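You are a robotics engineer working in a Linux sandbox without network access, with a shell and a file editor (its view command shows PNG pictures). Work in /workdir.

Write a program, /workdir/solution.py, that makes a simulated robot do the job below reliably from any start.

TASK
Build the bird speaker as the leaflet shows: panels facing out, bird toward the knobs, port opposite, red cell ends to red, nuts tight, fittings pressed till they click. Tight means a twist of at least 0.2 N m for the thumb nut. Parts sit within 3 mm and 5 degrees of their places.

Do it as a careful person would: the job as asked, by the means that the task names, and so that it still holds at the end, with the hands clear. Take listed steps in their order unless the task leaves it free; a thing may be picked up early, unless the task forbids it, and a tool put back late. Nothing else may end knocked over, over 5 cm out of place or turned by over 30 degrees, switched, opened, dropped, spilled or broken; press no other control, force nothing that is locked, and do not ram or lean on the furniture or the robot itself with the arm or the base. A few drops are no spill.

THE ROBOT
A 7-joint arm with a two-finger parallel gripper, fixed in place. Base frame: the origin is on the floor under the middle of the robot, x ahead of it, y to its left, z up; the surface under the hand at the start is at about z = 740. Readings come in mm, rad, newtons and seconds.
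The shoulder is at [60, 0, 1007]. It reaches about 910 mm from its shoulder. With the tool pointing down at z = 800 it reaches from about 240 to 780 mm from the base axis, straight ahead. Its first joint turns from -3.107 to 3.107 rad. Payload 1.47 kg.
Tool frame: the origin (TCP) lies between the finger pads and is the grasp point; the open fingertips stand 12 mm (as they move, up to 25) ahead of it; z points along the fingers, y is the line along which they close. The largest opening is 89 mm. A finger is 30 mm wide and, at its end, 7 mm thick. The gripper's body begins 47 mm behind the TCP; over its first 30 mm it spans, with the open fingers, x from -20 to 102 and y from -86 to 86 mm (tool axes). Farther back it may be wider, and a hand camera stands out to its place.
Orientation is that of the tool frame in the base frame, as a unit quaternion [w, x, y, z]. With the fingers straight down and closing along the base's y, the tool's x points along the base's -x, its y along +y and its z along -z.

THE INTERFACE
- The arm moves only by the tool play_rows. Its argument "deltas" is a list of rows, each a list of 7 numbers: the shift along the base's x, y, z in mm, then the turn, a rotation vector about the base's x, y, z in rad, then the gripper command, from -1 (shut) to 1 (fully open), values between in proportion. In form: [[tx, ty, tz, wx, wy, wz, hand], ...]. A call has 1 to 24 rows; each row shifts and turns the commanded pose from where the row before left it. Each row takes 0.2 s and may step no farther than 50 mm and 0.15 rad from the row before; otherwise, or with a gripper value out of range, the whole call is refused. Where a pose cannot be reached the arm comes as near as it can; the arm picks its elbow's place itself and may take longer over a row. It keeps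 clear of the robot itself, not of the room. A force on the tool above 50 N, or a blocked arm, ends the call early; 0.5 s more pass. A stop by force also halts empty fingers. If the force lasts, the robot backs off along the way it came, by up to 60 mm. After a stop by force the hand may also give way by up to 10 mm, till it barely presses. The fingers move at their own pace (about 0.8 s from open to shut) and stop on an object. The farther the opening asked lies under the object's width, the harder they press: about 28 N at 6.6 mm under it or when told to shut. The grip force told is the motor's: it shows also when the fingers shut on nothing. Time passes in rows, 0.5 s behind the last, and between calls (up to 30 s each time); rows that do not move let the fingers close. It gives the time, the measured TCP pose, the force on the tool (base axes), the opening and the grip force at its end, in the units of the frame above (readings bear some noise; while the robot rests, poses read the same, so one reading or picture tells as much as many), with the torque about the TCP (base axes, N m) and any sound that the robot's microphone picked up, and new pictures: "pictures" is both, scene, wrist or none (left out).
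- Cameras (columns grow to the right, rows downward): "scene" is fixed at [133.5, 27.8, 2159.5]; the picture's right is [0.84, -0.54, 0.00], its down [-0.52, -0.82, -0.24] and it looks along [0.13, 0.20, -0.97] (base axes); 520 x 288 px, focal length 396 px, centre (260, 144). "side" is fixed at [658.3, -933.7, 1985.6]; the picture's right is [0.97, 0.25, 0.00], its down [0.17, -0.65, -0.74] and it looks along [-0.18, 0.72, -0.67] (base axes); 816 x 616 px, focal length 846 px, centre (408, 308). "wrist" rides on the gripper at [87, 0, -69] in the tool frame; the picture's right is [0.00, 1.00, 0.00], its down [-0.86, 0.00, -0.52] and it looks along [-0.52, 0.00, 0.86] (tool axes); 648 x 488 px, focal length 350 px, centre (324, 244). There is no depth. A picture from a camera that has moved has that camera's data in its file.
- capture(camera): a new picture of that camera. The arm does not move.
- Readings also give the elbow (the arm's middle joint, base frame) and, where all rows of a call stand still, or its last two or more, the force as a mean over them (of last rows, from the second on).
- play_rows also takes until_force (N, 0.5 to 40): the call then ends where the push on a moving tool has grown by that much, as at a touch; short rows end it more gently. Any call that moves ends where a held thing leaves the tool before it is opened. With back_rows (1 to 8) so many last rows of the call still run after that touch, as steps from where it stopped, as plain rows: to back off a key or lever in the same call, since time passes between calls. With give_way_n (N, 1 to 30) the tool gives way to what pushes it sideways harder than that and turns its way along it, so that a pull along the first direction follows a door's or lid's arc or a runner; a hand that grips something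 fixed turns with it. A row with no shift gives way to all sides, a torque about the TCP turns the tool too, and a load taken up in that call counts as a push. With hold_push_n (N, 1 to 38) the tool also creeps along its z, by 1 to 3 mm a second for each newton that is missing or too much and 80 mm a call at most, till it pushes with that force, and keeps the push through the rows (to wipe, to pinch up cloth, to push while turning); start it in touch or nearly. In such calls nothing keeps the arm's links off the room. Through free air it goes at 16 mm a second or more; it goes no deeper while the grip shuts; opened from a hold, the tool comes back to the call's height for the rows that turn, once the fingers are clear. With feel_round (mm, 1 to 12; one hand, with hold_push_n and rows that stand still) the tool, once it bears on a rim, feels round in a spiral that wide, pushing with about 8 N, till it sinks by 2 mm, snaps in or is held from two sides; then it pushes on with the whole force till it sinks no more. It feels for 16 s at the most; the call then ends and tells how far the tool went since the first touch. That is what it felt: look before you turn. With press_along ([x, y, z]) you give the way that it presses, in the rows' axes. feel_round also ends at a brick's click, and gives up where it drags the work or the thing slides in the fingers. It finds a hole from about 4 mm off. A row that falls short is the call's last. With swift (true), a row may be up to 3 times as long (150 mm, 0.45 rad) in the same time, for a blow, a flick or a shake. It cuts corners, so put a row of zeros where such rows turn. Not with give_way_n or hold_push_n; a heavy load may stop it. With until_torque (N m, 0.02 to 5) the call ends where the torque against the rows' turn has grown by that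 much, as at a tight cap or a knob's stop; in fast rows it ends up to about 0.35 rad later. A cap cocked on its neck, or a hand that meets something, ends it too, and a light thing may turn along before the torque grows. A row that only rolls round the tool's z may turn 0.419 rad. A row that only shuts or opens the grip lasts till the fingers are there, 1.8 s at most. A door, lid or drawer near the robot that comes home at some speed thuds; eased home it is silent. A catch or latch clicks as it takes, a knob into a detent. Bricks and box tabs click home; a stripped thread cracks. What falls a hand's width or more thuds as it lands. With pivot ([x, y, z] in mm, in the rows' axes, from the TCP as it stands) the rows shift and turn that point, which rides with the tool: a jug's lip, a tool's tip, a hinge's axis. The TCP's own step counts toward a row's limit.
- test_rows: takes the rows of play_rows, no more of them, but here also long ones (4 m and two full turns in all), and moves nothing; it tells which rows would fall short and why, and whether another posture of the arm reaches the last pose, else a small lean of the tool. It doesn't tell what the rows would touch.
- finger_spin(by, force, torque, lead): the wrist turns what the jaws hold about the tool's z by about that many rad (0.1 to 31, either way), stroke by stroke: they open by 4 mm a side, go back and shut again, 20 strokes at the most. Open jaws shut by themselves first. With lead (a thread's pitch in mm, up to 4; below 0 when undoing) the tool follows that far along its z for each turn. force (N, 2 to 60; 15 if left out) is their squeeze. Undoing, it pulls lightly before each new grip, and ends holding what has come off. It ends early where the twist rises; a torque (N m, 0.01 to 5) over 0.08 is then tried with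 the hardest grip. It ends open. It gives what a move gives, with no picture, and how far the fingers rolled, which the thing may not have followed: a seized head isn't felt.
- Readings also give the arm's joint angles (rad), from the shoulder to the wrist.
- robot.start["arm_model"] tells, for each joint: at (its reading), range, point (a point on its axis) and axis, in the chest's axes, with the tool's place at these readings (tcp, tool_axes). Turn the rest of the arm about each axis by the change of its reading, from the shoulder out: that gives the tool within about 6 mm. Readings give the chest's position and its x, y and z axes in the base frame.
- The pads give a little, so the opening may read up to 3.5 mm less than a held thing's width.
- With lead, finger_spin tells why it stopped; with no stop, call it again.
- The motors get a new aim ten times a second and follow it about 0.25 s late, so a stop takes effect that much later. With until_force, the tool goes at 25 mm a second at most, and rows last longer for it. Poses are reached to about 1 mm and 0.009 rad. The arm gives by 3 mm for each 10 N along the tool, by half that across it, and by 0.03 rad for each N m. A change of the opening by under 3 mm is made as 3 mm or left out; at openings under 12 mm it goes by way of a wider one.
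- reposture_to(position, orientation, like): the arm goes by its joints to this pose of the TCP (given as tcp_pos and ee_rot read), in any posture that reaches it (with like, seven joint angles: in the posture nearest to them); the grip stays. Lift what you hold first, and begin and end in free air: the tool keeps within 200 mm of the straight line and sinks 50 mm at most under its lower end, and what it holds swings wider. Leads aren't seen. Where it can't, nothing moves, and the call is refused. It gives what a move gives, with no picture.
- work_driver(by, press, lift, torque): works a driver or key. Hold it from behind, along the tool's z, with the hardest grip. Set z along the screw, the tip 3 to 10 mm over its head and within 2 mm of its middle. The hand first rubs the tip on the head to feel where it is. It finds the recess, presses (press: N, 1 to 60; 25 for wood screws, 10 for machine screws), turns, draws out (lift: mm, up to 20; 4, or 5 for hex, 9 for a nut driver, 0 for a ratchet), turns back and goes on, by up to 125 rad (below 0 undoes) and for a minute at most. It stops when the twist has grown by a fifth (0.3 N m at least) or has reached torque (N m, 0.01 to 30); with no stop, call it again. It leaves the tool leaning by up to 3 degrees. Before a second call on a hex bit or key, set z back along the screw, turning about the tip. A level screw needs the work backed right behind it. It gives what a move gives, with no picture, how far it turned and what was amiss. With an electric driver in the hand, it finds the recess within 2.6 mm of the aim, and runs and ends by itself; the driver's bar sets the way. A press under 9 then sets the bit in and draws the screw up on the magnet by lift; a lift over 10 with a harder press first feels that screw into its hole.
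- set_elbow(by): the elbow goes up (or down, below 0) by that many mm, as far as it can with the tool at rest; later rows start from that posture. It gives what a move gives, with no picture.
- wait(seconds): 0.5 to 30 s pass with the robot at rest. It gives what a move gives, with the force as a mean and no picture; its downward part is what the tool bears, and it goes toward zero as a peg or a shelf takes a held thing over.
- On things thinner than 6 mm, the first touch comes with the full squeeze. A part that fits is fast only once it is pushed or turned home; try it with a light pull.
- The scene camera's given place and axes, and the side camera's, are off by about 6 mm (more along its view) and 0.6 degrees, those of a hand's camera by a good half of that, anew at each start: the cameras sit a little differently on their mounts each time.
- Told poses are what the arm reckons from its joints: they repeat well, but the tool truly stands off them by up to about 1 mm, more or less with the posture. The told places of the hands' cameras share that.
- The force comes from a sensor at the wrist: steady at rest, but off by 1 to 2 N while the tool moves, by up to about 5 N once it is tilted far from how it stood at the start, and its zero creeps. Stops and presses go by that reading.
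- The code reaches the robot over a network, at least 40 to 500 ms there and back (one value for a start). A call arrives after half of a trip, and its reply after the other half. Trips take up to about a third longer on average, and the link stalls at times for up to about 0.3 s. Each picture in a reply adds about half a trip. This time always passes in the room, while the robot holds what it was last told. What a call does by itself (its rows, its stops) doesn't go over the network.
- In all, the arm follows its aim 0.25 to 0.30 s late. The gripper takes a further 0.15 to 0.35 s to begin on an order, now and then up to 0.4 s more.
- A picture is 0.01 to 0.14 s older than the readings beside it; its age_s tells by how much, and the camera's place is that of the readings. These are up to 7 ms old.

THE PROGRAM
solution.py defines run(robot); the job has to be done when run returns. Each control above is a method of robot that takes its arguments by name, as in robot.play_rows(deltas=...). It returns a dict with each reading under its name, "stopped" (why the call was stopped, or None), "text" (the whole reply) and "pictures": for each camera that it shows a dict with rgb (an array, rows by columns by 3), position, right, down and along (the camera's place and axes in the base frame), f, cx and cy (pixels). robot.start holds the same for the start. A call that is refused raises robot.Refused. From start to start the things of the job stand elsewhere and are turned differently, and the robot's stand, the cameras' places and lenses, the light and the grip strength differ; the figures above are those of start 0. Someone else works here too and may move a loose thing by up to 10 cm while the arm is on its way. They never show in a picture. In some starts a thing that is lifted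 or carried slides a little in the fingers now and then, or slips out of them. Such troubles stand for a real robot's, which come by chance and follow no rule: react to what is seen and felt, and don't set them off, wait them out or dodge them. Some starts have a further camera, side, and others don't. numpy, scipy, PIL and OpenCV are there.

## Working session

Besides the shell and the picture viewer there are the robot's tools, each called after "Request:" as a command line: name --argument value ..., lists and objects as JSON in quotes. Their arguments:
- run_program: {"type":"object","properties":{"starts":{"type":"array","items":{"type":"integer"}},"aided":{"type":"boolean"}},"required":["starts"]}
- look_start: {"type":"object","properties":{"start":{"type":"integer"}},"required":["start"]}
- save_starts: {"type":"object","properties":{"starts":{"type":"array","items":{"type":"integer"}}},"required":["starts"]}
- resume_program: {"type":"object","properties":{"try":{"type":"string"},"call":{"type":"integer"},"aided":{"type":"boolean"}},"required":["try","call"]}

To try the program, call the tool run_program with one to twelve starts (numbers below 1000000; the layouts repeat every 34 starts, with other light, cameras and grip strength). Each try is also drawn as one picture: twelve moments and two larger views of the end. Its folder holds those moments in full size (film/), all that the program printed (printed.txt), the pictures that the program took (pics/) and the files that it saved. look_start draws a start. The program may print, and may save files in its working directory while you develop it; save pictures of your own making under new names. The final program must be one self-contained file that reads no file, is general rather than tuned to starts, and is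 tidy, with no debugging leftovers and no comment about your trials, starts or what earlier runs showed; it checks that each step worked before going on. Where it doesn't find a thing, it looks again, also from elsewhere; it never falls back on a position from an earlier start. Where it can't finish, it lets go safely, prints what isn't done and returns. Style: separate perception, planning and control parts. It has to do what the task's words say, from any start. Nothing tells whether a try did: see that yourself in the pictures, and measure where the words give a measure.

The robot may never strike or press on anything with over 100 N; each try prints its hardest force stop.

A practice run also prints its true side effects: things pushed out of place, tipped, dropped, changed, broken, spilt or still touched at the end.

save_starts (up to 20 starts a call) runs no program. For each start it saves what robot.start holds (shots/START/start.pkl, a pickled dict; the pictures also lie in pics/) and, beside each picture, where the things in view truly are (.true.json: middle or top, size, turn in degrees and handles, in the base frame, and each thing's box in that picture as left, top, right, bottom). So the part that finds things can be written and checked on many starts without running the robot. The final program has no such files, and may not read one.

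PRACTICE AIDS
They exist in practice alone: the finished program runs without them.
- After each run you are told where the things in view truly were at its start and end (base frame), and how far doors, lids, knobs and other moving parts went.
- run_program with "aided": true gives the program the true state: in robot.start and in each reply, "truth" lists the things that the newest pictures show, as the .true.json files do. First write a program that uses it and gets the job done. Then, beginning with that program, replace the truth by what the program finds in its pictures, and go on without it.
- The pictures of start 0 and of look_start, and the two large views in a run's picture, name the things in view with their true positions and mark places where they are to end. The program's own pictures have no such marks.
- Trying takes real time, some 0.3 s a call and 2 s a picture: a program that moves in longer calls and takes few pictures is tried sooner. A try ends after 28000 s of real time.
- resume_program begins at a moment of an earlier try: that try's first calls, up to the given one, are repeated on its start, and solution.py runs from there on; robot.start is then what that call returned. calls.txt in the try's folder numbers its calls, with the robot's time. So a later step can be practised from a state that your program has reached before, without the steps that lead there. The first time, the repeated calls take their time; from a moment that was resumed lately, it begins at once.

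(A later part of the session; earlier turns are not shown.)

```bash
cd /workdir && cat src/c_fit.py src/d_search.py src/e_scene.py
```

```text
# =============================================================================
# Perception: fitting shapes to pictures
# =============================================================================


def camera_pose(picture):
    told = np.eye(4)
    told[:3] = np.column_stack([picture[key] for key in ("right", "down", "along", "position")])
    return pose(told[:3, 3], turn_of(told))


class View:
    """One picture of the hand's camera. The mount is the correction to the camera's told pose."""

    def __init__(self, picture, opening, mount):
        self.smooth = cv2.GaussianBlur(picture["rgb"].astype(np.float32), (0, 0), 0.7)
        self.size = np.array(self.smooth.shape[1::-1])
        self.focal = picture["f"]
        self.centre = np.array([picture["cx"], picture["cy"]]) - 0.5
        self.told = camera_pose(picture)
        self.tool = self.told @ inverse(CAMERA)
        self.opening = opening
        self.mount = mount
        self.likenesses = {}

    @property
    def camera(self):
        return self.told @ self.mount

    @property
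    def eye(self):
        return self.camera[:3, 3]

    def project(self, points):
        local = carry(inverse(self.camera), points)
        return self.centre + self.focal * local[..., :2] / np.maximum(local[..., 2:], 1.0)

    def sample(self, image, pixels):
        pixels = pixels.astype(np.float32)
        return cv2.remap(image, pixels[..., 0], pixels[..., 1], cv2.INTER_LINEAR, borderMode=cv2.BORDER_REPLICATE)

    def lookup(self, image, points):
        pixels = np.clip(self.project(points) + 0.5, 0, self.size - 1).astype(int)
        return image[pixels[..., 1], pixels[..., 0]]

    def covered(self, shape, frame):
        """The pixels that a thing takes up."""
        mask = np.zeros(self.size[::-1], np.uint8)
        for piece in shape.pieces:
            pixels = np.clip(self.project(carry(frame, piece)), -5000, 5000)
            cv2.fillConvexPoly(mask, cv2.convexHull(np.round(pixels).astype(np.int32)), 1)
        return cv2.dilate(mask, np.ones((3, 3), np.uint8)) > 0

    def clear(self):
        """The pixels that show neither the fingers nor the picture's border."""
        inner = np.pad(np.ones(self.size[::-1] - 10, bool), 5)
        return inner & ~self.covered(finger_shape(round(self.opening)), self.tool)

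    def sees(self, points, others=()):
        """Which points lie in the picture, hidden neither by the fingers nor by the other things."""
        seen = self.lookup(self.clear, points)
        for shape, frame in others:
            back = inverse(frame)
            seen[seen] = ~shape.hides(carry(back, self.eye), carry(back, points[seen]), 0.8)
        return seen

    def tones(self):
        """Each pixel's colour against the bench's wood, which takes out exposure and colour cast."""
        logs = np.log(self.smooth + 8)
        tones = np.dstack([logs[..., 0], logs[..., 0] - logs[..., 1], logs[..., 1] - logs[..., 2]])
        lit = tones[::4, ::4][tones[::4, ::4, 0] > 4.6]
        wood = np.array([5.2, 0.23, 0.31])
        for width in (0.1, 0.07, 0.05, 0.04):
            alike = lit[norm(lit[:, 1:] - wood[1:]) < width]
            if len(alike) > 200:
                wood = np.median(alike, axis=0)
        return tones - wood.astype(np.float32)

    def likeness(self, colour):
        """How well each pixel has the colour, 0 to 1."""
        if colour not in self.likenesses:
            misses = [np.maximum(np.abs(self.tones - spans.mean(axis=1)) - np.ptp(spans, axis=1) / 2, 0)
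                      for spans in np.float32(COLOURS[colour])]
            self.likenesses[colour] = np.max([np.exp(-np.square(miss) @ np.float32([70, 800, 500])) for miss in misses], axis=0)
        return self.likenesses[colour]


def visible_edges(view, shape, frame, others):
    """The shape's edge points and directions that the view shows, in the shape's own frame."""
    eye = carry(inverse(frame), view.eye)
    points, tangents = shape.edges_from(eye)
    keep = ~shape.hides(eye, points, -0.15) & (norm(np.cross(unit(points - eye), tangents)) > 0.25)
    keep[keep] = view.sees(carry(frame, points[keep]), others)
    return points[keep], tangents[keep]


def edge_normals(view, frame, points, tangents):
    pixels = view.project(carry(frame, points))
    along = unit(view.project(carry(frame, points + 0.1 * tangents)) - pixels)
    return pixels, along, along[:, ::-1] * (1, -1)


def match_edges(view, frame, points, tangents, reach):
    """Looks across each edge for a step in colour. Gives its offset in pixels and its strength, 0 to 1."""
    pixels, along, across = edge_normals(view, frame, points, tangents)
    span = np.ceil(2.2 * reach) + 1.5
    offsets = np.arange(-span, span + 0.1, 0.5)
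    lines = pixels[:, None] + offsets[None, :, None] * across[:, None]
    colour = sum(view.sample(view.smooth, lines + k * along[:, None]) for k in (-1.5, 0, 1.5)) / 3
    step = norm(colour[:, 2:] - colour[:, :-2]) / np.sqrt(colour[:, 1:-1].mean(axis=2) + 20)
    left, middle, right = step[:, :-2], step[:, 1:-1], step[:, 2:]
    strength = np.where((middle > left) & (middle >= right), middle ** 2 / (middle ** 2 + 0.6 ** 2), 0)
    offset = offsets[2:-2] + 0.25 * (right - left) / np.maximum(2 * middle - left - right, 1e-6)
    offset = np.where(strength > 0, offset, 0)
    best = np.argmax(strength * np.sqrt(middle) * np.exp(-0.5 * (offset / reach) ** 2), axis=1)
    rows = np.arange(len(points))
    return offset[rows, best], strength[rows, best], across


def edge_equations(view, frame, points, tangents, reach):
    """For each edge point: how far off it is in the picture, how surely so, and how that
    changes with a twist of the frame (six numbers) and of the camera (six more)."""
    offsets, strengths, across = match_edges(view, frame, points, tangents, reach)
    to_camera = inverse(view.camera) @ frame
    local = carry(to_camera, points)
    slope = np.c_[across, -(across * local[:, :2]).sum(axis=1) / local[:, 2]] * (view.focal / local[:, 2:])
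    in_frame = slope @ to_camera[:3, :3]
    return np.c_[offsets, strengths, in_frame, np.cross(points, in_frame), -slope, -np.cross(local, slope)]


def robust_step(equations, spread, moved, reach):
    """The twist that best meets the equations, with little regard for stray edges."""
    offsets, strengths, rows = equations[:, 0], equations[:, 1], equations[:, 2:2 + len(spread)]
    prior, change = 1 / np.square(spread), np.zeros(len(spread))
    for _ in range(3):
        weights = 0.5 * strengths / (1 + ((offsets - rows @ change) / (0.8 * reach)) ** 2) ** 2
        change = np.linalg.solve(rows.T @ (rows * weights[:, None]) + np.diag(prior),
                                 rows.T @ (weights * offsets) - prior * moved)
    return change


def narrowing(reach):
    return np.r_[np.geomspace(max(reach, 0.8), 0.8, 8), 0.8, 0.8]


@dataclass
class Fit:
    frame: np.ndarray
    support: float      # the share of the visible edges that the pictures confirm


def fit_shape(views, shape, guess, spread, others=(), reach=3.0, pivot=np.eye(4)):
    """Moves the shape till its edges lie on those in the views.

    spread tells how far the guess may be off, as a twist about the pivot, a frame on the shape."""
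    frame, back = guess @ pivot, inverse(pivot)
    for turn, scale in enumerate(narrowing(reach)):
        if turn % 4 == 0:
            edges = [(view, *visible_edges(view, shape, frame @ back, others)) for view in views]
            edges = [(view, carry(back, points), tangents @ back[:3, :3].T) for view, points, tangents in edges if len(points)]
        if not edges:
            return Fit(guess, 0.0)
        equations = np.vstack([edge_equations(view, frame, points, tangents, scale) for view, points, tangents in edges])
        change = robust_step(equations, spread, twist_of(inverse(guess @ pivot) @ frame), scale)
        frame = frame @ pose(change[:3], change[3:])
    return Fit(frame @ back, np.sum(equations[:, 1] * np.exp(-0.5 * (equations[:, 0] / 0.9) ** 2)) / (len(equations) + 5))


def fit_mount(views, shape, guess, reach):
    """Corrects the camera's mount, which the views share, by the fingertips and by a level thing in view."""
    frame, mount = guess, views[0].mount
    for scale in narrowing(reach):
        equations = []
        for view in views:
            points, tangents = visible_edges(view, shape, frame, ())
            if len(points):
                equations.append(edge_equations(view, frame, points, tangents, scale))
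            fingers = edge_equations(view, view.tool, *fingertip_edges(view.opening), 2 * scale)
            equations.append(fingers * np.r_[0.5, 8, [0] * 6, [0.5] * 6])
        change = robust_step(np.vstack(equations), np.array([8, 8, 3, 1e-4, 1e-4, 0.05, 4, 4, 4, 0.015, 0.015, 0.015]),
                             np.r_[twist_of(inverse(guess) @ frame), twist_of(mount)], scale)
        frame = frame @ pose(change[:3], change[3:6])
        mount[:] = mount @ pose(change[6:9], change[9:])
    return frame


# =============================================================================
# Perception: finding things
# =============================================================================


def halo(points, width):
    """Points that ring the given ones round, at their top and at their foot."""
    angle = spaced(24)
    spokes = np.c_[np.cos(angle), np.sin(angle)]
    hull = cv2.convexHull((points[:, None, :2] + width * spokes).reshape(-1, 2).astype(np.float32))[:, 0]
    hull = np.vstack([hull, hull[:1]])
    run = np.r_[0, np.cumsum(norm(np.diff(hull, axis=0)))]
    ring = np.column_stack([np.interp(angle / (2 * np.pi) * run[-1], run, line) for line in hull.T])
    return np.vstack([np.c_[ring, np.full(len(ring), z)] for z in (points[:, 2].max(), points[:, 2].min())])


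def colour_share(views, maps, points):
    """How well sets of points show a colour, over all the views that see them."""
    found, seen = 0.0, 0.1 * points.shape[-2]
    for view, likeness in zip(views, maps):
        values = view.lookup(np.dstack([likeness * view.clear, view.clear]), points).sum(axis=-2)
        found, seen = found + values[..., 0], seen + values[..., 1]
    return found / seen


def colour_guesses(views, kind, rest, near, radius):
    """Poses at which the kind, resting so, has its colours and its surroundings don't; the best first."""
    step = np.clip(kind.radius / 14, 3, 10)
    paint = [([view.likeness(colour) for view in views], carry(rest, points)) for colour, points in kind.paint]
    anchor = paint[0][1][0] * (1, 1, 0)
    ticks = np.arange(-radius, radius, step)
    grid = np.stack(np.meshgrid(ticks, ticks, [0.0]), -1).reshape(-1, 3)
    grid = grid[norm(grid) < radius] + (near[0], near[1], 0) + anchor
    grid = grid[colour_share(views, paint[0][0], (grid + paint[0][1][0] - anchor)[:, None]) > 0.3]
    upright = rest[2, 2] > 0.9 or rest[2, 2] < -0.9
    repeats = kind.symmetry * kind.guises if upright else 1
    yaws = np.arange(0, 2 * np.pi / repeats, step / kind.radius) if repeats else [0.0]
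    ring = halo(carry(rest, kind.shape.skin), 1.5 * step)
    guesses = []
    for yaw in yaws:
        turn = flat(0, 0, 0, yaw)
        origins = grid - carry(turn, anchor)
        origins = origins[colour_share(views, paint[0][0], origins[:, None] + carry(turn, paint[0][1][1::5])) > 0.4]
        inside = [colour_share(views, maps, origins[:, None] + carry(turn, points)) for maps, points in paint]
        outside = colour_share(views, paint[0][0], origins[:, None] + carry(turn, ring))
        scores = np.prod(inside, axis=0) ** (1 / len(paint)) - 0.8 * outside
        guesses.append(np.c_[scores, origins[:, :2], np.full(len(scores), yaw)])
    guesses = np.vstack(guesses)
    guesses = guesses[guesses[:, 0] > 0.2]
    while len(guesses):
        score, x, y, yaw = guesses[np.argmax(guesses[:, 0])]
        yield score, flat(x, y, 0, yaw) @ rest
        guesses = guesses[norm(guesses[:, 1:3] - (x, y)) > 0.7 * kind.radius]


def resting_spread(kind, shift, turn=0.1):
    """How far a standing thing may be from a guess."""
    return [shift, shift, 0.3, kind.leans[0] + 1e-4, kind.leans[1] + 1e-4, turn if kind.symmetry else 1e-4]


def find(views, kind, rest, near, radius, count=1, others=()):
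    """Up to so many things of a kind within the radius, the most certain first."""
    found = []
    for score, guess in itertools.islice(colour_guesses(views, kind, rest, near, radius), count + 3):
        if any(shape.gap_to(carry(inverse(frame) @ guess, kind.paint[0][1])).mean() < 2 for shape, frame in others):
            continue
        spread = resting_spread(kind, 5 + kind.radius / 20)
        fits = [fit_shape(views, kind.shape, guess @ flat(0, 0, 0, yaw), spread, others, reach=3 + kind.radius / 40)
                for yaw in spaced(kind.guises)]
        best = max(fits, key=lambda fit: fit.support)
        found.append((score * best.support, best))
    found.sort(key=lambda entry: -entry[0])
    return found


# =============================================================================
# Perception: what is known of the bench
# =============================================================================


@dataclass(eq=False)
class Thing:
    kind: Kind
    frame: np.ndarray
    face: str = ""


class Scene:
    """The plinth with all that is built on it, the leaflet and the loose parts."""

    def __init__(self):
        self.bench = 740.0
        self.plinth = None
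        self.leaflet = None
        self.loose = []
        self.built = []
        self.assembly = PLINTH.shape

    def build(self, step):
        self.built.append(step)
        self.assembly = Shape().add(self.assembly, np.eye(4)).add(step.kind.shape, step.seat)

    def obstacles(self, without=None):
        things = [thing for thing in (self.leaflet, *self.loose) if thing and thing is not without]
        plinth = [(self.assembly, self.plinth.frame)] if self.plinth and without is not self.plinth else []
        return plinth + [(thing.kind.shape, thing.frame) for thing in things]

    def rest(self, kind):
        return flat(0, 0, self.bench + kind.stands)

    def calibrate(self, views):
        """Finds how the camera sits on its mount, and the bench's height, from views round the plinth."""
        for reach in (7, 3, 2):
            start = shifted(self.plinth.frame, (self.bench - self.plinth.frame[2, 3]) * Z)
            fit = fit_shape(views, PLINTH.shape, start, [8, 8, 0.5, 1e-4, 1e-4, 0.05], reach=reach,
                            mount_spread=[4, 4, 4, 0.015, 0.015, 0.015])
            self.plinth.frame = fit.frame
        self.bench = fit.frame[2, 3]
        return min(fit_shape([view], PLINTH.shape, fit.frame, [1e-4] * 6, reach=1).support for view in views)

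    def add_found(self, views, kind, count, near, radius):
        for _, fit in find(views, kind, self.rest(kind), near, radius, count, self.obstacles()):
            if count and all(distance(fit.frame, thing.frame) > 0.8 * kind.radius
                             for thing in self.loose if thing.kind is kind):
                self.loose.append(Thing(kind, fit.frame))
                count -= 1

    def refit(self, thing, views, load=(), shift=3.0):
        shape = self.assembly if thing is self.plinth else thing.kind.shape
        others = [*self.obstacles(without=thing), *load]
        others = [other for other in others if distance(other[1], thing.frame) < 300]
        guesses = [thing.frame @ flat(0, 0, 0, yaw) for yaw in spaced(thing.kind.guises)]
        fits = [fit_shape(views, shape, guess, resting_spread(thing.kind, shift, 0.04), others, reach=1.5 * shift)
                for guess in guesses]
        return max(fits, key=lambda fit: fit.support)


def fit_held(view, kind, held, grip):
    """Where a part lies in the hand: it can only shift and turn between the pads."""
    pads = inverse(held) @ pose((0, 0, finger_length(grip.width) - 5))
    fit = fit_shape([view], kind.shape, view.tool @ held, [0.7, 0.3, 0.3, 0.004, 0.01, 0.004], reach=3, pivot=pads)
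    return Fit(inverse(view.tool) @ fit.frame, fit.support, fit.count)
```

```bash
cd /workdir && cat src/f_plan.py src/g_arm.py src/h_job.py
```

```text
# =============================================================================
# Planning: what the arm can reach, where it can pass and how it takes a part
# =============================================================================

SHOULDER = np.array([60.0, 0.0, 1007.0])
FULL_STRETCH, FULL_ROLL = 641.0, 2.93
HEADROOM = 162.0    # above this height over the bench the way is free


def wrist_of(tool):
    """The wrist's distance from the shoulder, and the last joint's angle."""
    axis = tool[:3, 2]
    flange = tool[:3, 3] - 247 * axis
    forearm = np.r_[unit(flange[:2] - SHOULDER[:2]), -0.35]
    outward = unit(forearm - axis * (forearm @ axis))
    roll = np.arctan2(-outward @ tool[:3, 1], outward @ tool[:3, 0])
    return norm(flange - 76 * outward - SHOULDER), roll


def strain(tool):
    """How awkward a pose is for the arm; infinite where it is out of reach."""
    stretch, roll = wrist_of(tool)
    if not 180 < stretch < FULL_STRETCH or abs(roll) > FULL_ROLL:
        return np.inf
    return 0.08 * roll ** 2 + 5 * max(0.0, abs(roll) - 2.5) + max(0.0, stretch - 605) / 15


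def bearing(frame):
    return np.arctan2(*(frame[1::-1, 3] - SHOULDER[1::-1]))


def heading_and_lean(tool, roll):
    """Splits a tool's turn into one about the vertical, counted as the last joint does, and a lean."""
    normal = np.cross(-Z, tool[:3, 2])
    lean = unit(normal) * np.arctan2(norm(normal), -tool[2, 2])
    straight = bearing(tool) - roll
    return straight + wrap(yaw_of(pose(turn=-lean) @ tool) - straight), lean


def glide(start, goal, roll, stride):
    """Poses along a straight line that turn the way round which the last joint allows."""
    heading, lean = heading_and_lean(start, roll)
    last_heading, last_lean = heading_and_lean(goal, wrist_of(goal)[1])
    turn = np.hypot(last_heading - heading, norm(last_lean - lean))
    count = int(np.ceil(max(distance(start, goal) / stride, turn / 0.12, 1)))
    return [pose(start[:3, 3] + k * (goal - start)[:3, 3], lean + k * (last_lean - lean))
            @ flat(0, 0, 0, heading + k * (last_heading - heading)) @ DOWNWARD
            for k in np.arange(1, count + 1) / count]


def climb(tool, rise):
    """Poses that go straight up, and in toward the base where the arm's reach ends."""
    poses, inward = [], np.r_[unit(SHOULDER[:2] - tool[:2, 3]), 0]
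    count = int(np.ceil(max(rise, 0) / 20))
    for _ in range(count):
        tool = shifted(tool, rise / count * Z)
        while wrist_of(tool)[0] > FULL_STRETCH + 2:
            tool = shifted(tool, inward)
        poses.append(tool)
    return poses


def lowest(tool, load):
    """The height of the lowest point of the hand and of what it holds."""
    points = [carry(tool, hand_shape(round(FULL_OPENING / 2)).skin)]
    points += [carry(tool @ held, shape.skin) for shape, held in load]
    return np.vstack(points)[:, 2].min()


def gap_between(shape, frame, obstacles, limit=12.0):
    for other, place in obstacles:
        relative = inverse(place) @ frame
        limit = other.least_gap(carry(relative, shape.skin), limit)
        limit = shape.least_gap(carry(inverse(relative), other.skin), limit)
    return limit


def visit_cost(tool, grip, part, obstacles, bench):
    """What it costs to come down to a pose, to open or shut there, and to leave with or without the part."""
    hand, held = hand_shape(round(grip.width + grip.room)), inverse(grip.tool)
    if carry(tool, hand_shape(round(grip.width)).skin)[:, 2].min() < bench + 1:
        return np.inf
    obstacles = [(shape, frame) for shape, frame in obstacles if distance(frame, tool) < 480]
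    gap = gap_between(hand, tool, obstacles)
    for above in climb(tool, bench + HEADROOM - lowest(tool, [(part, held)])):
        if gap < 1:
            break
        gap = gap_between(hand, above, obstacles, gap)
        if norm(above[:2, 3] - tool[:2, 3]) > 0.5:
            gap = gap_between(part, above @ held, obstacles, gap) if above[2, 3] > tool[2, 3] + 25 else 0
    return np.inf if gap < 1 else 3 * (1 - gap / 12) ** 2


def twins(kind, frame):
    """The poses in which a part looks as it does in this one."""
    return [frame @ flat(0, 0, 0, yaw) for yaw in spaced(kind.symmetry or 24)]


@dataclass
class Transfer:
    grip: Grip
    goal: np.ndarray
    cost: float


def plan_transfer(kind, frame, goals, obstacles, bench, grips):
    """The cheapest grip that takes the part from its pose to one of the goals, or None."""
    strains, visits = {}, {}

    def cached(table, tool, work):
        key = tuple(np.round(tool[:3].ravel() + 1e-4, 2))
        if key not in table:
            table[key] = work()
        return table[key]

    options = []
    for grip in grips:
        taking = grip.cost + strain(frame @ grip.tool)
        for goal in goals if np.isfinite(taking) else ():
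            tool = goal @ grip.tool
            options.append(Transfer(grip, goal, taking + cached(strains, tool, lambda: strain(tool))))
    best = Transfer(None, None, np.inf)
    for option in sorted(options, key=lambda option: option.cost):
        for tool in (frame @ option.grip.tool, option.goal @ option.grip.tool):
            if option.cost < best.cost:
                option.cost += cached(visits, tool, lambda: visit_cost(tool, option.grip, kind.shape, obstacles, bench))
        if option.cost < best.cost:
            best = option
    return best if best.grip else None


def viewpoint(target, eye, present, obstacles, bench, heading=None):
    """A pose that puts the camera at the eye, or as near as the arm can, with the target well in view."""
    inward = np.r_[unit(SHOULDER[:2] - eye[:2]), 0]
    headings = spaced(24) if heading is None else heading + np.array(both_ways(0.2, 0.4))
    for retreat in np.arange(0, 400, 20):
        place, options = eye + retreat * inward, []
        for yaw, pitch in itertools.product(headings, np.arange(-0.3, 0.95, 0.15)):
            tool = flat(0, 0, 0, yaw) @ DOWNWARD @ pose(turn=pitch * Y)
            tool[:3, 3] = place - carry(tool, CAMERA[:3, 3])
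            right, down, along = carry(inverse(tool @ CAMERA), target)
            aside = np.hypot(right / along, down / along + 0.12)
            if along > 0 and aside < 0.3:
                cost = strain(tool) + 4 * aside + abs(pitch) + 0.3 * angle_between(tool, present)
                options.append((cost, tool))
        for cost, tool in sorted(options, key=lambda option: option[0]):
            if (np.isfinite(cost) and lowest(tool, []) > bench + HEADROOM
                    and gap_between(hand_shape(round(FULL_OPENING)), tool, obstacles, 25) >= 25):
                return tool
        eye = eye + 5 * Z
    return None


# =============================================================================
# Control: the arm and the gripper
# =============================================================================


class Setback(Exception):
    """Something did not go as planned; the step can be tried again."""


class Arm:
    """Moves the tool between poses, and keeps its newest readings."""

    def __init__(self, robot):
        self.robot = robot
        self.mount = np.eye(4)
        self.offsets = []
        self.hand = 1.0
        self.clicks = 0
        self._read(robot.start)
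        self.aim = self.tool

    def _read(self, reply):
        self.reply = reply
        self.opening = reply["width"]
        self.force = np.array(reply["force"])
        self.roll = reply["joint angles"][6]
        self.clicks += "click" in reply["text"]
        picture = (reply.get("pictures") or {}).get("wrist")
        if picture:
            self.view = View(picture, self.opening, self.mount)
            self.tool = self.view.tool
            self.offsets.append(self.tool[:3, 3] - reply["tcp_pos"])
        else:
            turn = Rotation.from_quat(np.roll(reply["ee_rot"], -1)).as_rotvec()
            self.tool = pose(reply["tcp_pos"] + np.median(self.offsets, axis=0), turn)

    def play(self, poses, **options):
        """Runs through the poses, one to a row. Tells whether it came to their end."""
        poses = list(poses)
        while poses:
            part, poses = poses[:24], poses[24:]
            rows = [[*(b - a)[:3, 3].tolist(), *turn_of(b @ inverse(a)).tolist(), self.hand]
                    for a, b in zip([self.aim] + part, part)]
            self._read(self.robot.play_rows(deltas=rows, **{
                key: value for key, value in options.items() if key != "pictures" or not poses}))
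            self.aim = part[-1]
            if self.reply["stopped"] or distance(self.aim, self.tool) > 2.5 + norm(self.force) * 0.35:
                self.aim = self.tool
            if self.reply["stopped"]:
                return False
        return True

    def _rows_through(self, waypoints, stride):
        poses, start, roll = [], self.aim, self.roll
        for waypoint in waypoints:
            poses += glide(start, waypoint, roll, stride)
            start, roll = waypoint, wrist_of(waypoint)[1]
        return poses

    def move(self, waypoints, stride=40.0, look=False):
        """Goes through free air."""
        poses = self._rows_through(waypoints, stride)
        poses.append(poses[-1] if poses else self.aim)
        if not self.play(poses, **({"pictures": "wrist"} if look else {})):
            raise Setback("the arm was stopped: " + self.reply["stopped"])

    def look(self):
        self.move([], look=True)
        return self.view

    def feel(self, waypoints, force, stride=5.0, **options):
        """Goes slowly till something pushes back with the force. Tells whether the way was free."""
        return self.play(self._rows_through(waypoints, stride), until_force=float(force), **options)

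    def settle(self, goal, point=(0, 0, 0), within=0.3):
        """Brings a point that rides with the tool over its goal; the joints take their aims in steps."""
        target, bias = carry(goal, point), np.zeros(3)
        for attempt in range(10):
            self.move([shifted(goal, bias)], stride=20)
            miss = target - carry(self.tool, point)
            if norm(miss[:2]) < within + 0.03 * attempt and abs(miss[2]) < 1:
                return
            bias = bias + 0.6 * miss

    def open_to(self, opening):
        self.hand = float(np.clip(2 * opening / FULL_OPENING - 1, -1, 1))
        self.play([self.aim] * 2)

    def straighten_elbow(self):
        """Takes the posture with the elbow upright, from which the wrist turns equally far both ways."""
        turn = np.roll(Rotation.from_matrix(self.tool[:3, :3]).as_quat(), 1)
        like = [float(bearing(self.tool)), -0.3, 0, 2.1, 0, 1.35, float(wrist_of(self.tool)[1])]
        try:
            self._read(self.robot.reposture_to(position=list(self.reply["tcp_pos"]), orientation=turn.tolist(), like=like))
        except self.robot.Refused:
            return
        self.aim = self.tool

    def spin(self, angle, **options):
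        self._read(self.robot.finger_spin(by=float(angle), **options))
        self.aim = self.tool
        self.hand = float(np.clip(2 * self.opening / FULL_OPENING - 1, -1, 1))


# =============================================================================
# Control: the job
# =============================================================================


class Builder:
    def __init__(self, robot):
        self.arm = Arm(robot)
        self.scene = Scene()
        self.part = self.grip = self.held = None

    @property
    def load(self):
        return [(self.part.kind.shape, self.held)] if self.part else []

    def travel(self, goal, look=False):
        """Goes up into free air, across, and down to the goal."""
        arm, ceiling = self.arm, self.scene.bench + HEADROOM
        if norm((goal - arm.aim)[:2, 3]) < 10 and angle_between(goal, arm.aim) < 0.1:
            return arm.move([goal], look=look)
        up = climb(arm.aim, ceiling - lowest(arm.aim, self.load))
        down = climb(goal, ceiling - lowest(goal, self.load))
        arm.move([*up, *down[::-1], goal], look=look)

    def look_at(self, target, eye, heading=None):
        tool = viewpoint(target, eye, self.arm.tool, self.scene.obstacles(), self.scene.bench, heading)
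        self.travel(tool, look=True)
        return self.arm.view

    def overlook(self, direction, radius, height):
        spoke = np.array([np.cos(direction), np.sin(direction), 0])
        foot = SHOULDER * (1, 1, 0) + self.scene.bench * Z
        return self.look_at(foot + radius * spoke, foot + (radius - 70) * spoke + height * Z, heading=direction)

    def survey(self):
        arm, scene = self.arm, self.scene
        arm.move(climb(arm.aim, 1090 - arm.aim[2, 3]))
        arm.move([flat(340, 290, 1100, 0.8) @ DOWNWARD])
        arm.straighten_elbow()
        views = [self.overlook(0.85, 570, 520)]
        found = find(views, PLINTH, scene.rest(PLINTH), (400, 400), 400)
        scene.plinth = Thing(PLINTH, found[0][1].frame)
        centre, middle = scene.plinth.frame[:3, 3], bearing(scene.plinth.frame)
        radius = norm(centre[:2] - SHOULDER[:2])
        views += [self.overlook(middle + side * 0.4, radius + 70, 400) for side in (-1, 1)]
        scene.leaflet = Thing(LEAFLET, find(views, LEAFLET, scene.rest(LEAFLET), centre, 400)[0][1].frame)
        around = []
        for turn, height, pitch in ((2.2, 200, 0), (0.8, 270, 0.35), (-0.8, 210, -0.2), (-2.2, 270, 0.2)):
            tool = flat(*centre[:2], scene.bench + height, middle + turn) @ DOWNWARD
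            self.travel(tool @ pose((0, 0, height - 40), pitch * Y) @ pose((0, 0, 40 - height)), look=True)
            around.append(arm.view)
        note("calibration", scene.calibrate(around + views[:1]), twist_of(arm.mount), scene.bench)
        scene.leaflet.frame = scene.refit(scene.leaflet, views).frame
        for kind, count in ((BOARD, 1), (PANEL, 4), (POST, 4), (CELL, 2), (CARD, 1), (SPEAKER, 1), (GRILLE, 1), (NUT, 4), (KNOB, 2)):
            scene.add_found(views, kind, count, centre, 520)
        show("survey", views, scene.obstacles(), False)

    def take(self, part, goals, grips):
        arm, scene = self.arm, self.scene
        for attempt in range(3):
            plan = plan_transfer(part.kind, part.frame, goals, scene.obstacles(without=part), scene.bench, grips)
            if plan is None:
                return None
            grip = plan.grip
            tool = part.frame @ grip.tool
            top = carry(part.frame, part.kind.shape.skin)[:, 2].max()
            arm.hand = 2 * (grip.width + grip.room) / FULL_OPENING - 1
            self.travel(climb(tool, top + 25 - lowest(tool, []))[-1], look=True)
            fit = scene.refit(part, [arm.view])
            note("spot", fit.support, twist_of(inverse(part.frame) @ fit.frame), plan.cost)
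            show("spot", [arm.view], [(part.kind.shape, fit.frame)])
            same = distance(fit.frame, part.frame) < 6 and angle_between(fit.frame, part.frame) < 0.15
            part.frame = fit.frame
            if same:
                break
        tool = part.frame @ grip.tool
        arm.settle(shifted(tool, (top + 3 - lowest(tool, [])) * Z), within=0.6)
        free = arm.feel([tool], 6)
        arm.settle(tool, within=0.5)
        arm.open_to(0)
        note("grip", free, arm.opening, arm.reply["grip_force"], arm.force, twist_of(inverse(tool) @ arm.tool))
        scene.loose.remove(part)
        self.part, self.grip, self.held = part, grip, inverse(grip.tool)
        error = twist_of(inverse(tool) @ arm.tool)
        self.held = pose((-error[0], 0, -error[2]), (0, -error[4], 0)) @ self.held
        free = arm.feel([shifted(tool, 15 * Z)], 25)
        note("lift", free, arm.opening, arm.force)
        return plan

    def sight(self):
        arm, scene = self.arm, self.scene
        fit = fit_held(arm.view, self.part.kind, self.held, self.grip)
        load = [(self.part.kind.shape, arm.tool @ fit.frame)]
        base = scene.refit(scene.plinth, [arm.view], load)
        note("held", fit.support, twist_of(fit.frame @ self.grip.tool), "plinth", base.support,
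             twist_of(inverse(scene.plinth.frame) @ base.frame)[[0, 1, 2, 5]])
        self.held, scene.plinth.frame = fit.frame, base.frame
        show("sight", [arm.view], [*load, (scene.assembly, base.frame)], False)

    def put(self, step, seat):
        arm, scene = self.arm, self.scene

        def above(height):
            return shifted(scene.plinth.frame @ seat, height * Z) @ inverse(self.held)

        def left():
            return (arm.tool @ self.held)[2, 3] - (scene.plinth.frame @ seat)[2, 3]

        self.travel(climb(above(0), scene.bench + HEADROOM - lowest(above(0), self.load))[-1], look=True)
        self.sight()
        self.travel(above(step.mouth + 4), look=True)
        self.sight()
        foot = carry(self.held, (0, 0, 0))
        arm.settle(above(step.mouth + 2), foot)
        note("settled", carry(arm.tool, foot) - carry(above(step.mouth + 2), foot))
        clicks = arm.clicks
        for force in (6, 10, 10, 10) if step.kind in (CELL, CARD, SPEAKER, GRILLE, KNOB) else (6, 6):
            free = arm.feel([above(-4)], force)
            note("down", force, free, left(), arm.force, arm.reply["moment"], arm.clicks - clicks, arm.reply["text"][:200] if arm.clicks > clicks else "")
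        arm.open_to(self.grip.width + self.grip.room)
        part = self.part
        self.part = None
        if step.kind is NUT:
            arm.move([above(left() + 1)])
            for _ in range(4):
                arm.spin(31, force=15, torque=0.3, lead=1.0)
                note("spin", left(), arm.reply["text"][:400])
        arm.move(climb(arm.aim, 45), look=True)
        part.frame = scene.plinth.frame @ seat
        fit = fit_shape([arm.view], step.kind.shape, part.frame, [1, 1, 3, 0.02, 0.02, 0.02], scene.obstacles())
        note("seated", fit.support, twist_of(inverse(part.frame) @ fit.frame))
        show("seated", [arm.view], [(step.kind.shape, fit.frame), (scene.assembly, scene.plinth.frame)], False)
        scene.build(step)

    def do(self, step):
        scene = self.scene
        parts = sorted((thing for thing in scene.loose if thing.kind is step.kind),
                       key=lambda thing: norm(thing.frame[:2, 3] - SHOULDER[:2]))
        plan = self.take(parts[0], twins(step.kind, scene.plinth.frame @ step.seat), step.kind.grips)
        self.put(step, inverse(scene.plinth.frame) @ plan.goal)

    def run(self):
        if not self.scene.plinth:
            self.survey()
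        for step in leaflet_steps()[len(self.scene.built):]:
            checkpoint(self, step)
            self.do(step)


def run(robot):
    Builder(robot).run()
```

```bash
cd /workdir && cat dev/build.py dev/wrap.py dev/core.py dev/ov.py; ls runs runs/007 | head -50; cat runs/007/printed.txt | head -30
```

```text
import sys,glob,pickle,base64,argparse
a=argparse.ArgumentParser(); a.add_argument('--run'); a.add_argument('--step',type=int); a.add_argument('--stop',type=int,default=99); a.add_argument('--extra'); a=a.parse_args()
s=''.join(open(f).read() for f in sorted(glob.glob('/workdir/src/[a-y]_*.py')))+open('/workdir/dev/wrap.py').read()
st=''
if a.run:
    S=[x for x in pickle.load(open(glob.glob(f'/workdir/runs/{a.run}*/states.pkl')[0],'rb')) if x['built']==a.step][0]
    st=base64.b64encode(pickle.dumps(S)).decode(); print('resume at call',S['call'])
s+=f'\nSTATE={st!r}\nSTOP={a.stop}\n'
if a.extra: s+=open(a.extra).read()
open('/workdir/solution.py','w').write(s); compile(s,'s','exec')


# ---- development harness ----
import pickle, base64, traceback
np.set_printoptions(suppress=True, linewidth=250, precision=2)
_log = open("log.txt", "w"); _n = [0]; _k = [0]
_KINDS = {k.name: k for k in (PLINTH, LEAFLET, CELL, CARD, POST, PANEL, BOARD, NUT, SPEAKER, GRILLE, KNOB)}
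def _fmt(a):
    if isinstance(a, (float, np.floating)): return "%.2f" % a
    if isinstance(a, np.ndarray) and a.shape == (6,): return "[%.1f %.1f %.1f | %.0f %.0f %.0f]" % (*a[:3], *(1000 * a[3:]))
    return str(a).replace("\n", " ")
def note(*a): print(_n[0], *map(_fmt, a), file=_log, flush=True)
def show(name, views, items, crop=True):
    for view in views:
        s = 2
        im = cv2.resize(view.rgb, None, fx=s, fy=s, interpolation=cv2.INTER_CUBIC)
        for shape, frame in items:
            P, T = visible_edges(view, shape, frame, [o for o in items if o[1] is not frame])
            for u, v in (view.project(carry(frame, P)) + .5) * s - .5: im[int(round(v)):int(round(v)) + 2, int(round(u)):int(round(u)) + 2] = (0, 255, 0)
        _k[0] += 1
        cv2.imwrite("o_%04d_%03d_%s.jpg" % (view.call, _k[0], name), im[..., ::-1], [1, 85])
_vi = View.__init__
def _vinit(self, picture, opening, mount): _vi(self, picture, opening, mount); self.rgb = picture["rgb"]; self.call = _n[0]
View.__init__ = _vinit
class _P(pickle.Pickler):
    def persistent_id(self, o): return o.name if isinstance(o, Kind) else None
    def reducer_override(self, o):
        if type(o).__name__ in ("Thing", "Step", "Grip"): return (list, ([type(o).__name__, dict(o.__dict__)],))
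        return NotImplemented
def _state(b):
    th = lambda t: t and dict(t.__dict__, kind=t.kind.name)
    s = b.scene
    return dict(call=_n[0], mount=b.arm.mount, offsets=b.arm.offsets, hand=b.arm.hand, aim=b.arm.aim, bench=s.bench, plinth=th(s.plinth), leaflet=th(s.leaflet),
                loose=[th(t) for t in s.loose], built=len(s.built), extra={k: v for k, v in s.__dict__.items() if k in ("slots", "spots")})
_states = []
def checkpoint(b, step):
    _states.append(_state(b)); pickle.dump(_states, open("states.pkl", "wb"))
    note("=====", len(b.scene.built), step.name, "t", b.arm.reply["t"])
    if len(b.scene.built) >= STOP: raise SystemExit
def _restore(b, st):
    th = lambda d: d and Thing(**dict(d, kind=_KINDS[d["kind"]]))
    s = b.scene; _n[0] = st["call"]
    b.arm.mount[:] = st["mount"]; b.arm.offsets = list(st["offsets"]); b.arm.hand = st["hand"]; b.arm.aim = st["aim"]
    s.bench = st["bench"]; s.plinth = th(st["plinth"]); s.leaflet = th(st["leaflet"]); s.loose = [th(d) for d in st["loose"]]; s.__dict__.update(st["extra"])
    for step in leaflet_steps()[:st["built"]]: s.build(step)
class _Robot:
    def __init__(self, robot): self._r = robot; self.start = robot.start; self.Refused = robot.Refused; self.calls = open("replies.txt", "w"); self.pics = {}
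    def __getattr__(self, name):
        def call(**k):
            _n[0] += 1
            o = getattr(self._r, name)(**k)
            p = (o.get("pictures") or {}).get("wrist")
            if p: self.pics[_n[0]] = o["width"]; pickle.dump(self.pics, open("widths.pkl", "wb"))
            rows = k.pop("deltas", None)
            print(_n[0], name, k, "" if rows is None else "%d rows %s hand %.2f" % (len(rows), np.sum(rows, 0)[:6], rows[-1][6]), "->", o["text"].replace("\n", " | ")[:900],
                  *([[(t["name"][:9], *t["centre"], t["yaw"], t["tilt"]) for t in o["truth"]]] if o.get("truth") else []), file=self.calls, flush=True)
            return o
        return call
def run(robot):
    if STATE and not robot.start.get("pictures"): robot.start["pictures"] = robot.capture(camera="wrist")["pictures"]
    b = Builder(_Robot(robot))
    if STATE: _restore(b, pickle.loads(base64.b64decode(STATE)))
    try: b.run()
    except SystemExit: pass
    except Exception: note(traceback.format_exc()); print(traceback.format_exc()[-600:])
    print("built", len(b.scene.built))
import sys,pickle,glob,time
for f in sorted(glob.glob('/workdir/src/[a-y]_*.py')): exec(compile(open(f).read(),f,'exec'))
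import os; os.system('rm -f /workdir/v/m.png')
np.set_printoptions(suppress=True,linewidth=200,precision=3)
def load(run): return pickle.load(open(f'/workdir/runs/{run}/log.pkl','rb'))
def truth(L):
    T={}
    for e in L:
        for t in e['truth'] or []: T[(t['name'],tuple(t['centre']))]=t
    return list(T.values())
def mkview(pic,w,mount):
    v=View(pic,w,mount); v.rgb=pic['rgb']; return v
def views(L,name,mount): return [mkview(e['pic'],e['w'],mount) for e in L if e['name']==name]
def overlay(view,items,s=3,others=(),crop=True,pad=25):
    im=cv2.resize(view.rgb,None,fx=s,fy=s,interpolation=cv2.INTER_CUBIC); A=[]
    for shape,frame in items:
        P,T=visible_edges(view,shape,frame,[o for o in list(items)+list(others) if o[1] is not frame])
        if not len(P): continue
        uv=(view.project(carry(frame,P))+.5)*s-.5; A.append(uv); k=2 if s>1.4 else 1
        for u,v in uv: im[int(round(v)):int(round(v))+k,int(round(u)):int(round(u))+k]=(0,255,0)
    if crop and A:
        A=np.vstack(A); lo=np.maximum(A.min(0)-pad,0).astype(int); hi=(A.max(0)+pad).astype(int); im=im[lo[1]:hi[1],lo[0]:hi[0]]
    return im
def save(ims,fn='/workdir/v/m.png',W=1950):
    x=y=h=0; pos=[]
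    for i in ims:
        if x+i.shape[1]>W and x: x=0;y+=h;h=0
        pos.append((x,y)); x+=i.shape[1]+2; h=max(h,i.shape[0]+2)
    C=np.zeros((y+h,max(p[0]+i.shape[1] for p,i in zip(pos,ims)),3),np.uint8)
    for (x,y),i in zip(pos,ims): C[y:y+i.shape[0],x:x+i.shape[1]]=i
    cv2.imwrite(fn,C[...,::-1])
import json
class Run:
    def __init__(s,name):
        s.d=sorted(glob.glob(f'/workdir/runs/{name}*'))[0]; s.w=pickle.load(open(s.d+'/widths.pkl','rb'))
        fs=sorted(glob.glob(s.d+'/pics/*_wrist.png'),key=lambda f:int(f.split('/')[-1].split('_')[0]))
        s.f=dict(zip(s.w,fs[len(fs)-len(s.w):]))
        try: s.states=pickle.load(open(s.d+'/states.pkl','rb')); s.mount=s.states[0]['mount'].copy()
        except Exception: s.states=[]; s.mount=np.eye(4)
        s.truth=[]
        for l in open(s.d+'/replies.txt'):
            if "[('" in l: s.truth.append((int(l.split()[0]),eval(l[l.index("[('"):])))
    def view(s,n):
        p=json.load(open(s.f[n][:-3]+'json')); p['rgb']=cv2.imread(s.f[n])[...,::-1].copy(); v=mkview(p,s.w[n],s.mount); v.call=n; return v
def gam(im,g=.6): return (255*(im/255.)**g).astype(np.uint8)
def zoom(im,s): return cv2.resize(im,None,fx=s,fy=s,interpolation=cv2.INTER_CUBIC)
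import sys,glob,cv2,numpy as np,argparse
a=argparse.ArgumentParser(); a.add_argument('run'); a.add_argument('n',nargs='+',type=int); a.add_argument('-s',type=float,default=.75); a.add_argument('--crop',type=int,nargs=4); a.add_argument('-r',action='store_true'); a.add_argument('-g',type=float,default=1); a=a.parse_args()
import os; os.system('rm -f /workdir/v/m.png'); d=sorted(glob.glob(f'/workdir/runs/{a.run}*'))[0]; ims=[]
import pickle; w=pickle.load(open(d+'/widths.pkl','rb')); fs=sorted(glob.glob(d+'/pics/*_wrist.png'),key=lambda f:int(f.split('/')[-1].split('_')[0])); F=dict(zip(w,fs[len(fs)-len(w):]))
for n in a.n:
    if a.r: im=cv2.resize(cv2.imread(F[n]),None,fx=2,fy=2,interpolation=cv2.INTER_CUBIC)
    else: im=cv2.imread(sorted(glob.glob(f'{d}/o_{n:04d}_*'))[-1])
    if a.crop: x0,y0,x1,y1=[2*c for c in a.crop]; im=im[y0:y1,x0:x1]
    im=cv2.resize(im,None,fx=a.s,fy=a.s,interpolation=cv2.INTER_AREA if a.s<1 else cv2.INTER_CUBIC); im=(255*(im/255.)**(1/a.g)).astype(np.uint8); cv2.putText(im,str(n),(3,14),0,.5,(255,255,0)); ims.append(im)
c=max(1,min(len(ims),1960//ims[0].shape[1])); ims+=[ims[0]*0]*(-len(ims)%c)
cv2.imwrite('/workdir/v/m.png',np.vstack([np.hstack(ims[i:i+c]) for i in range(0,len(ims),c)]))
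runs:
002_start1
003_start1
004_start0
004_start11
004_start15
005_start1
006_start11
007_start0ls: cannot access 'runs/007': No such file or directory
cat: runs/007/printed.txt: No such file or directory
```

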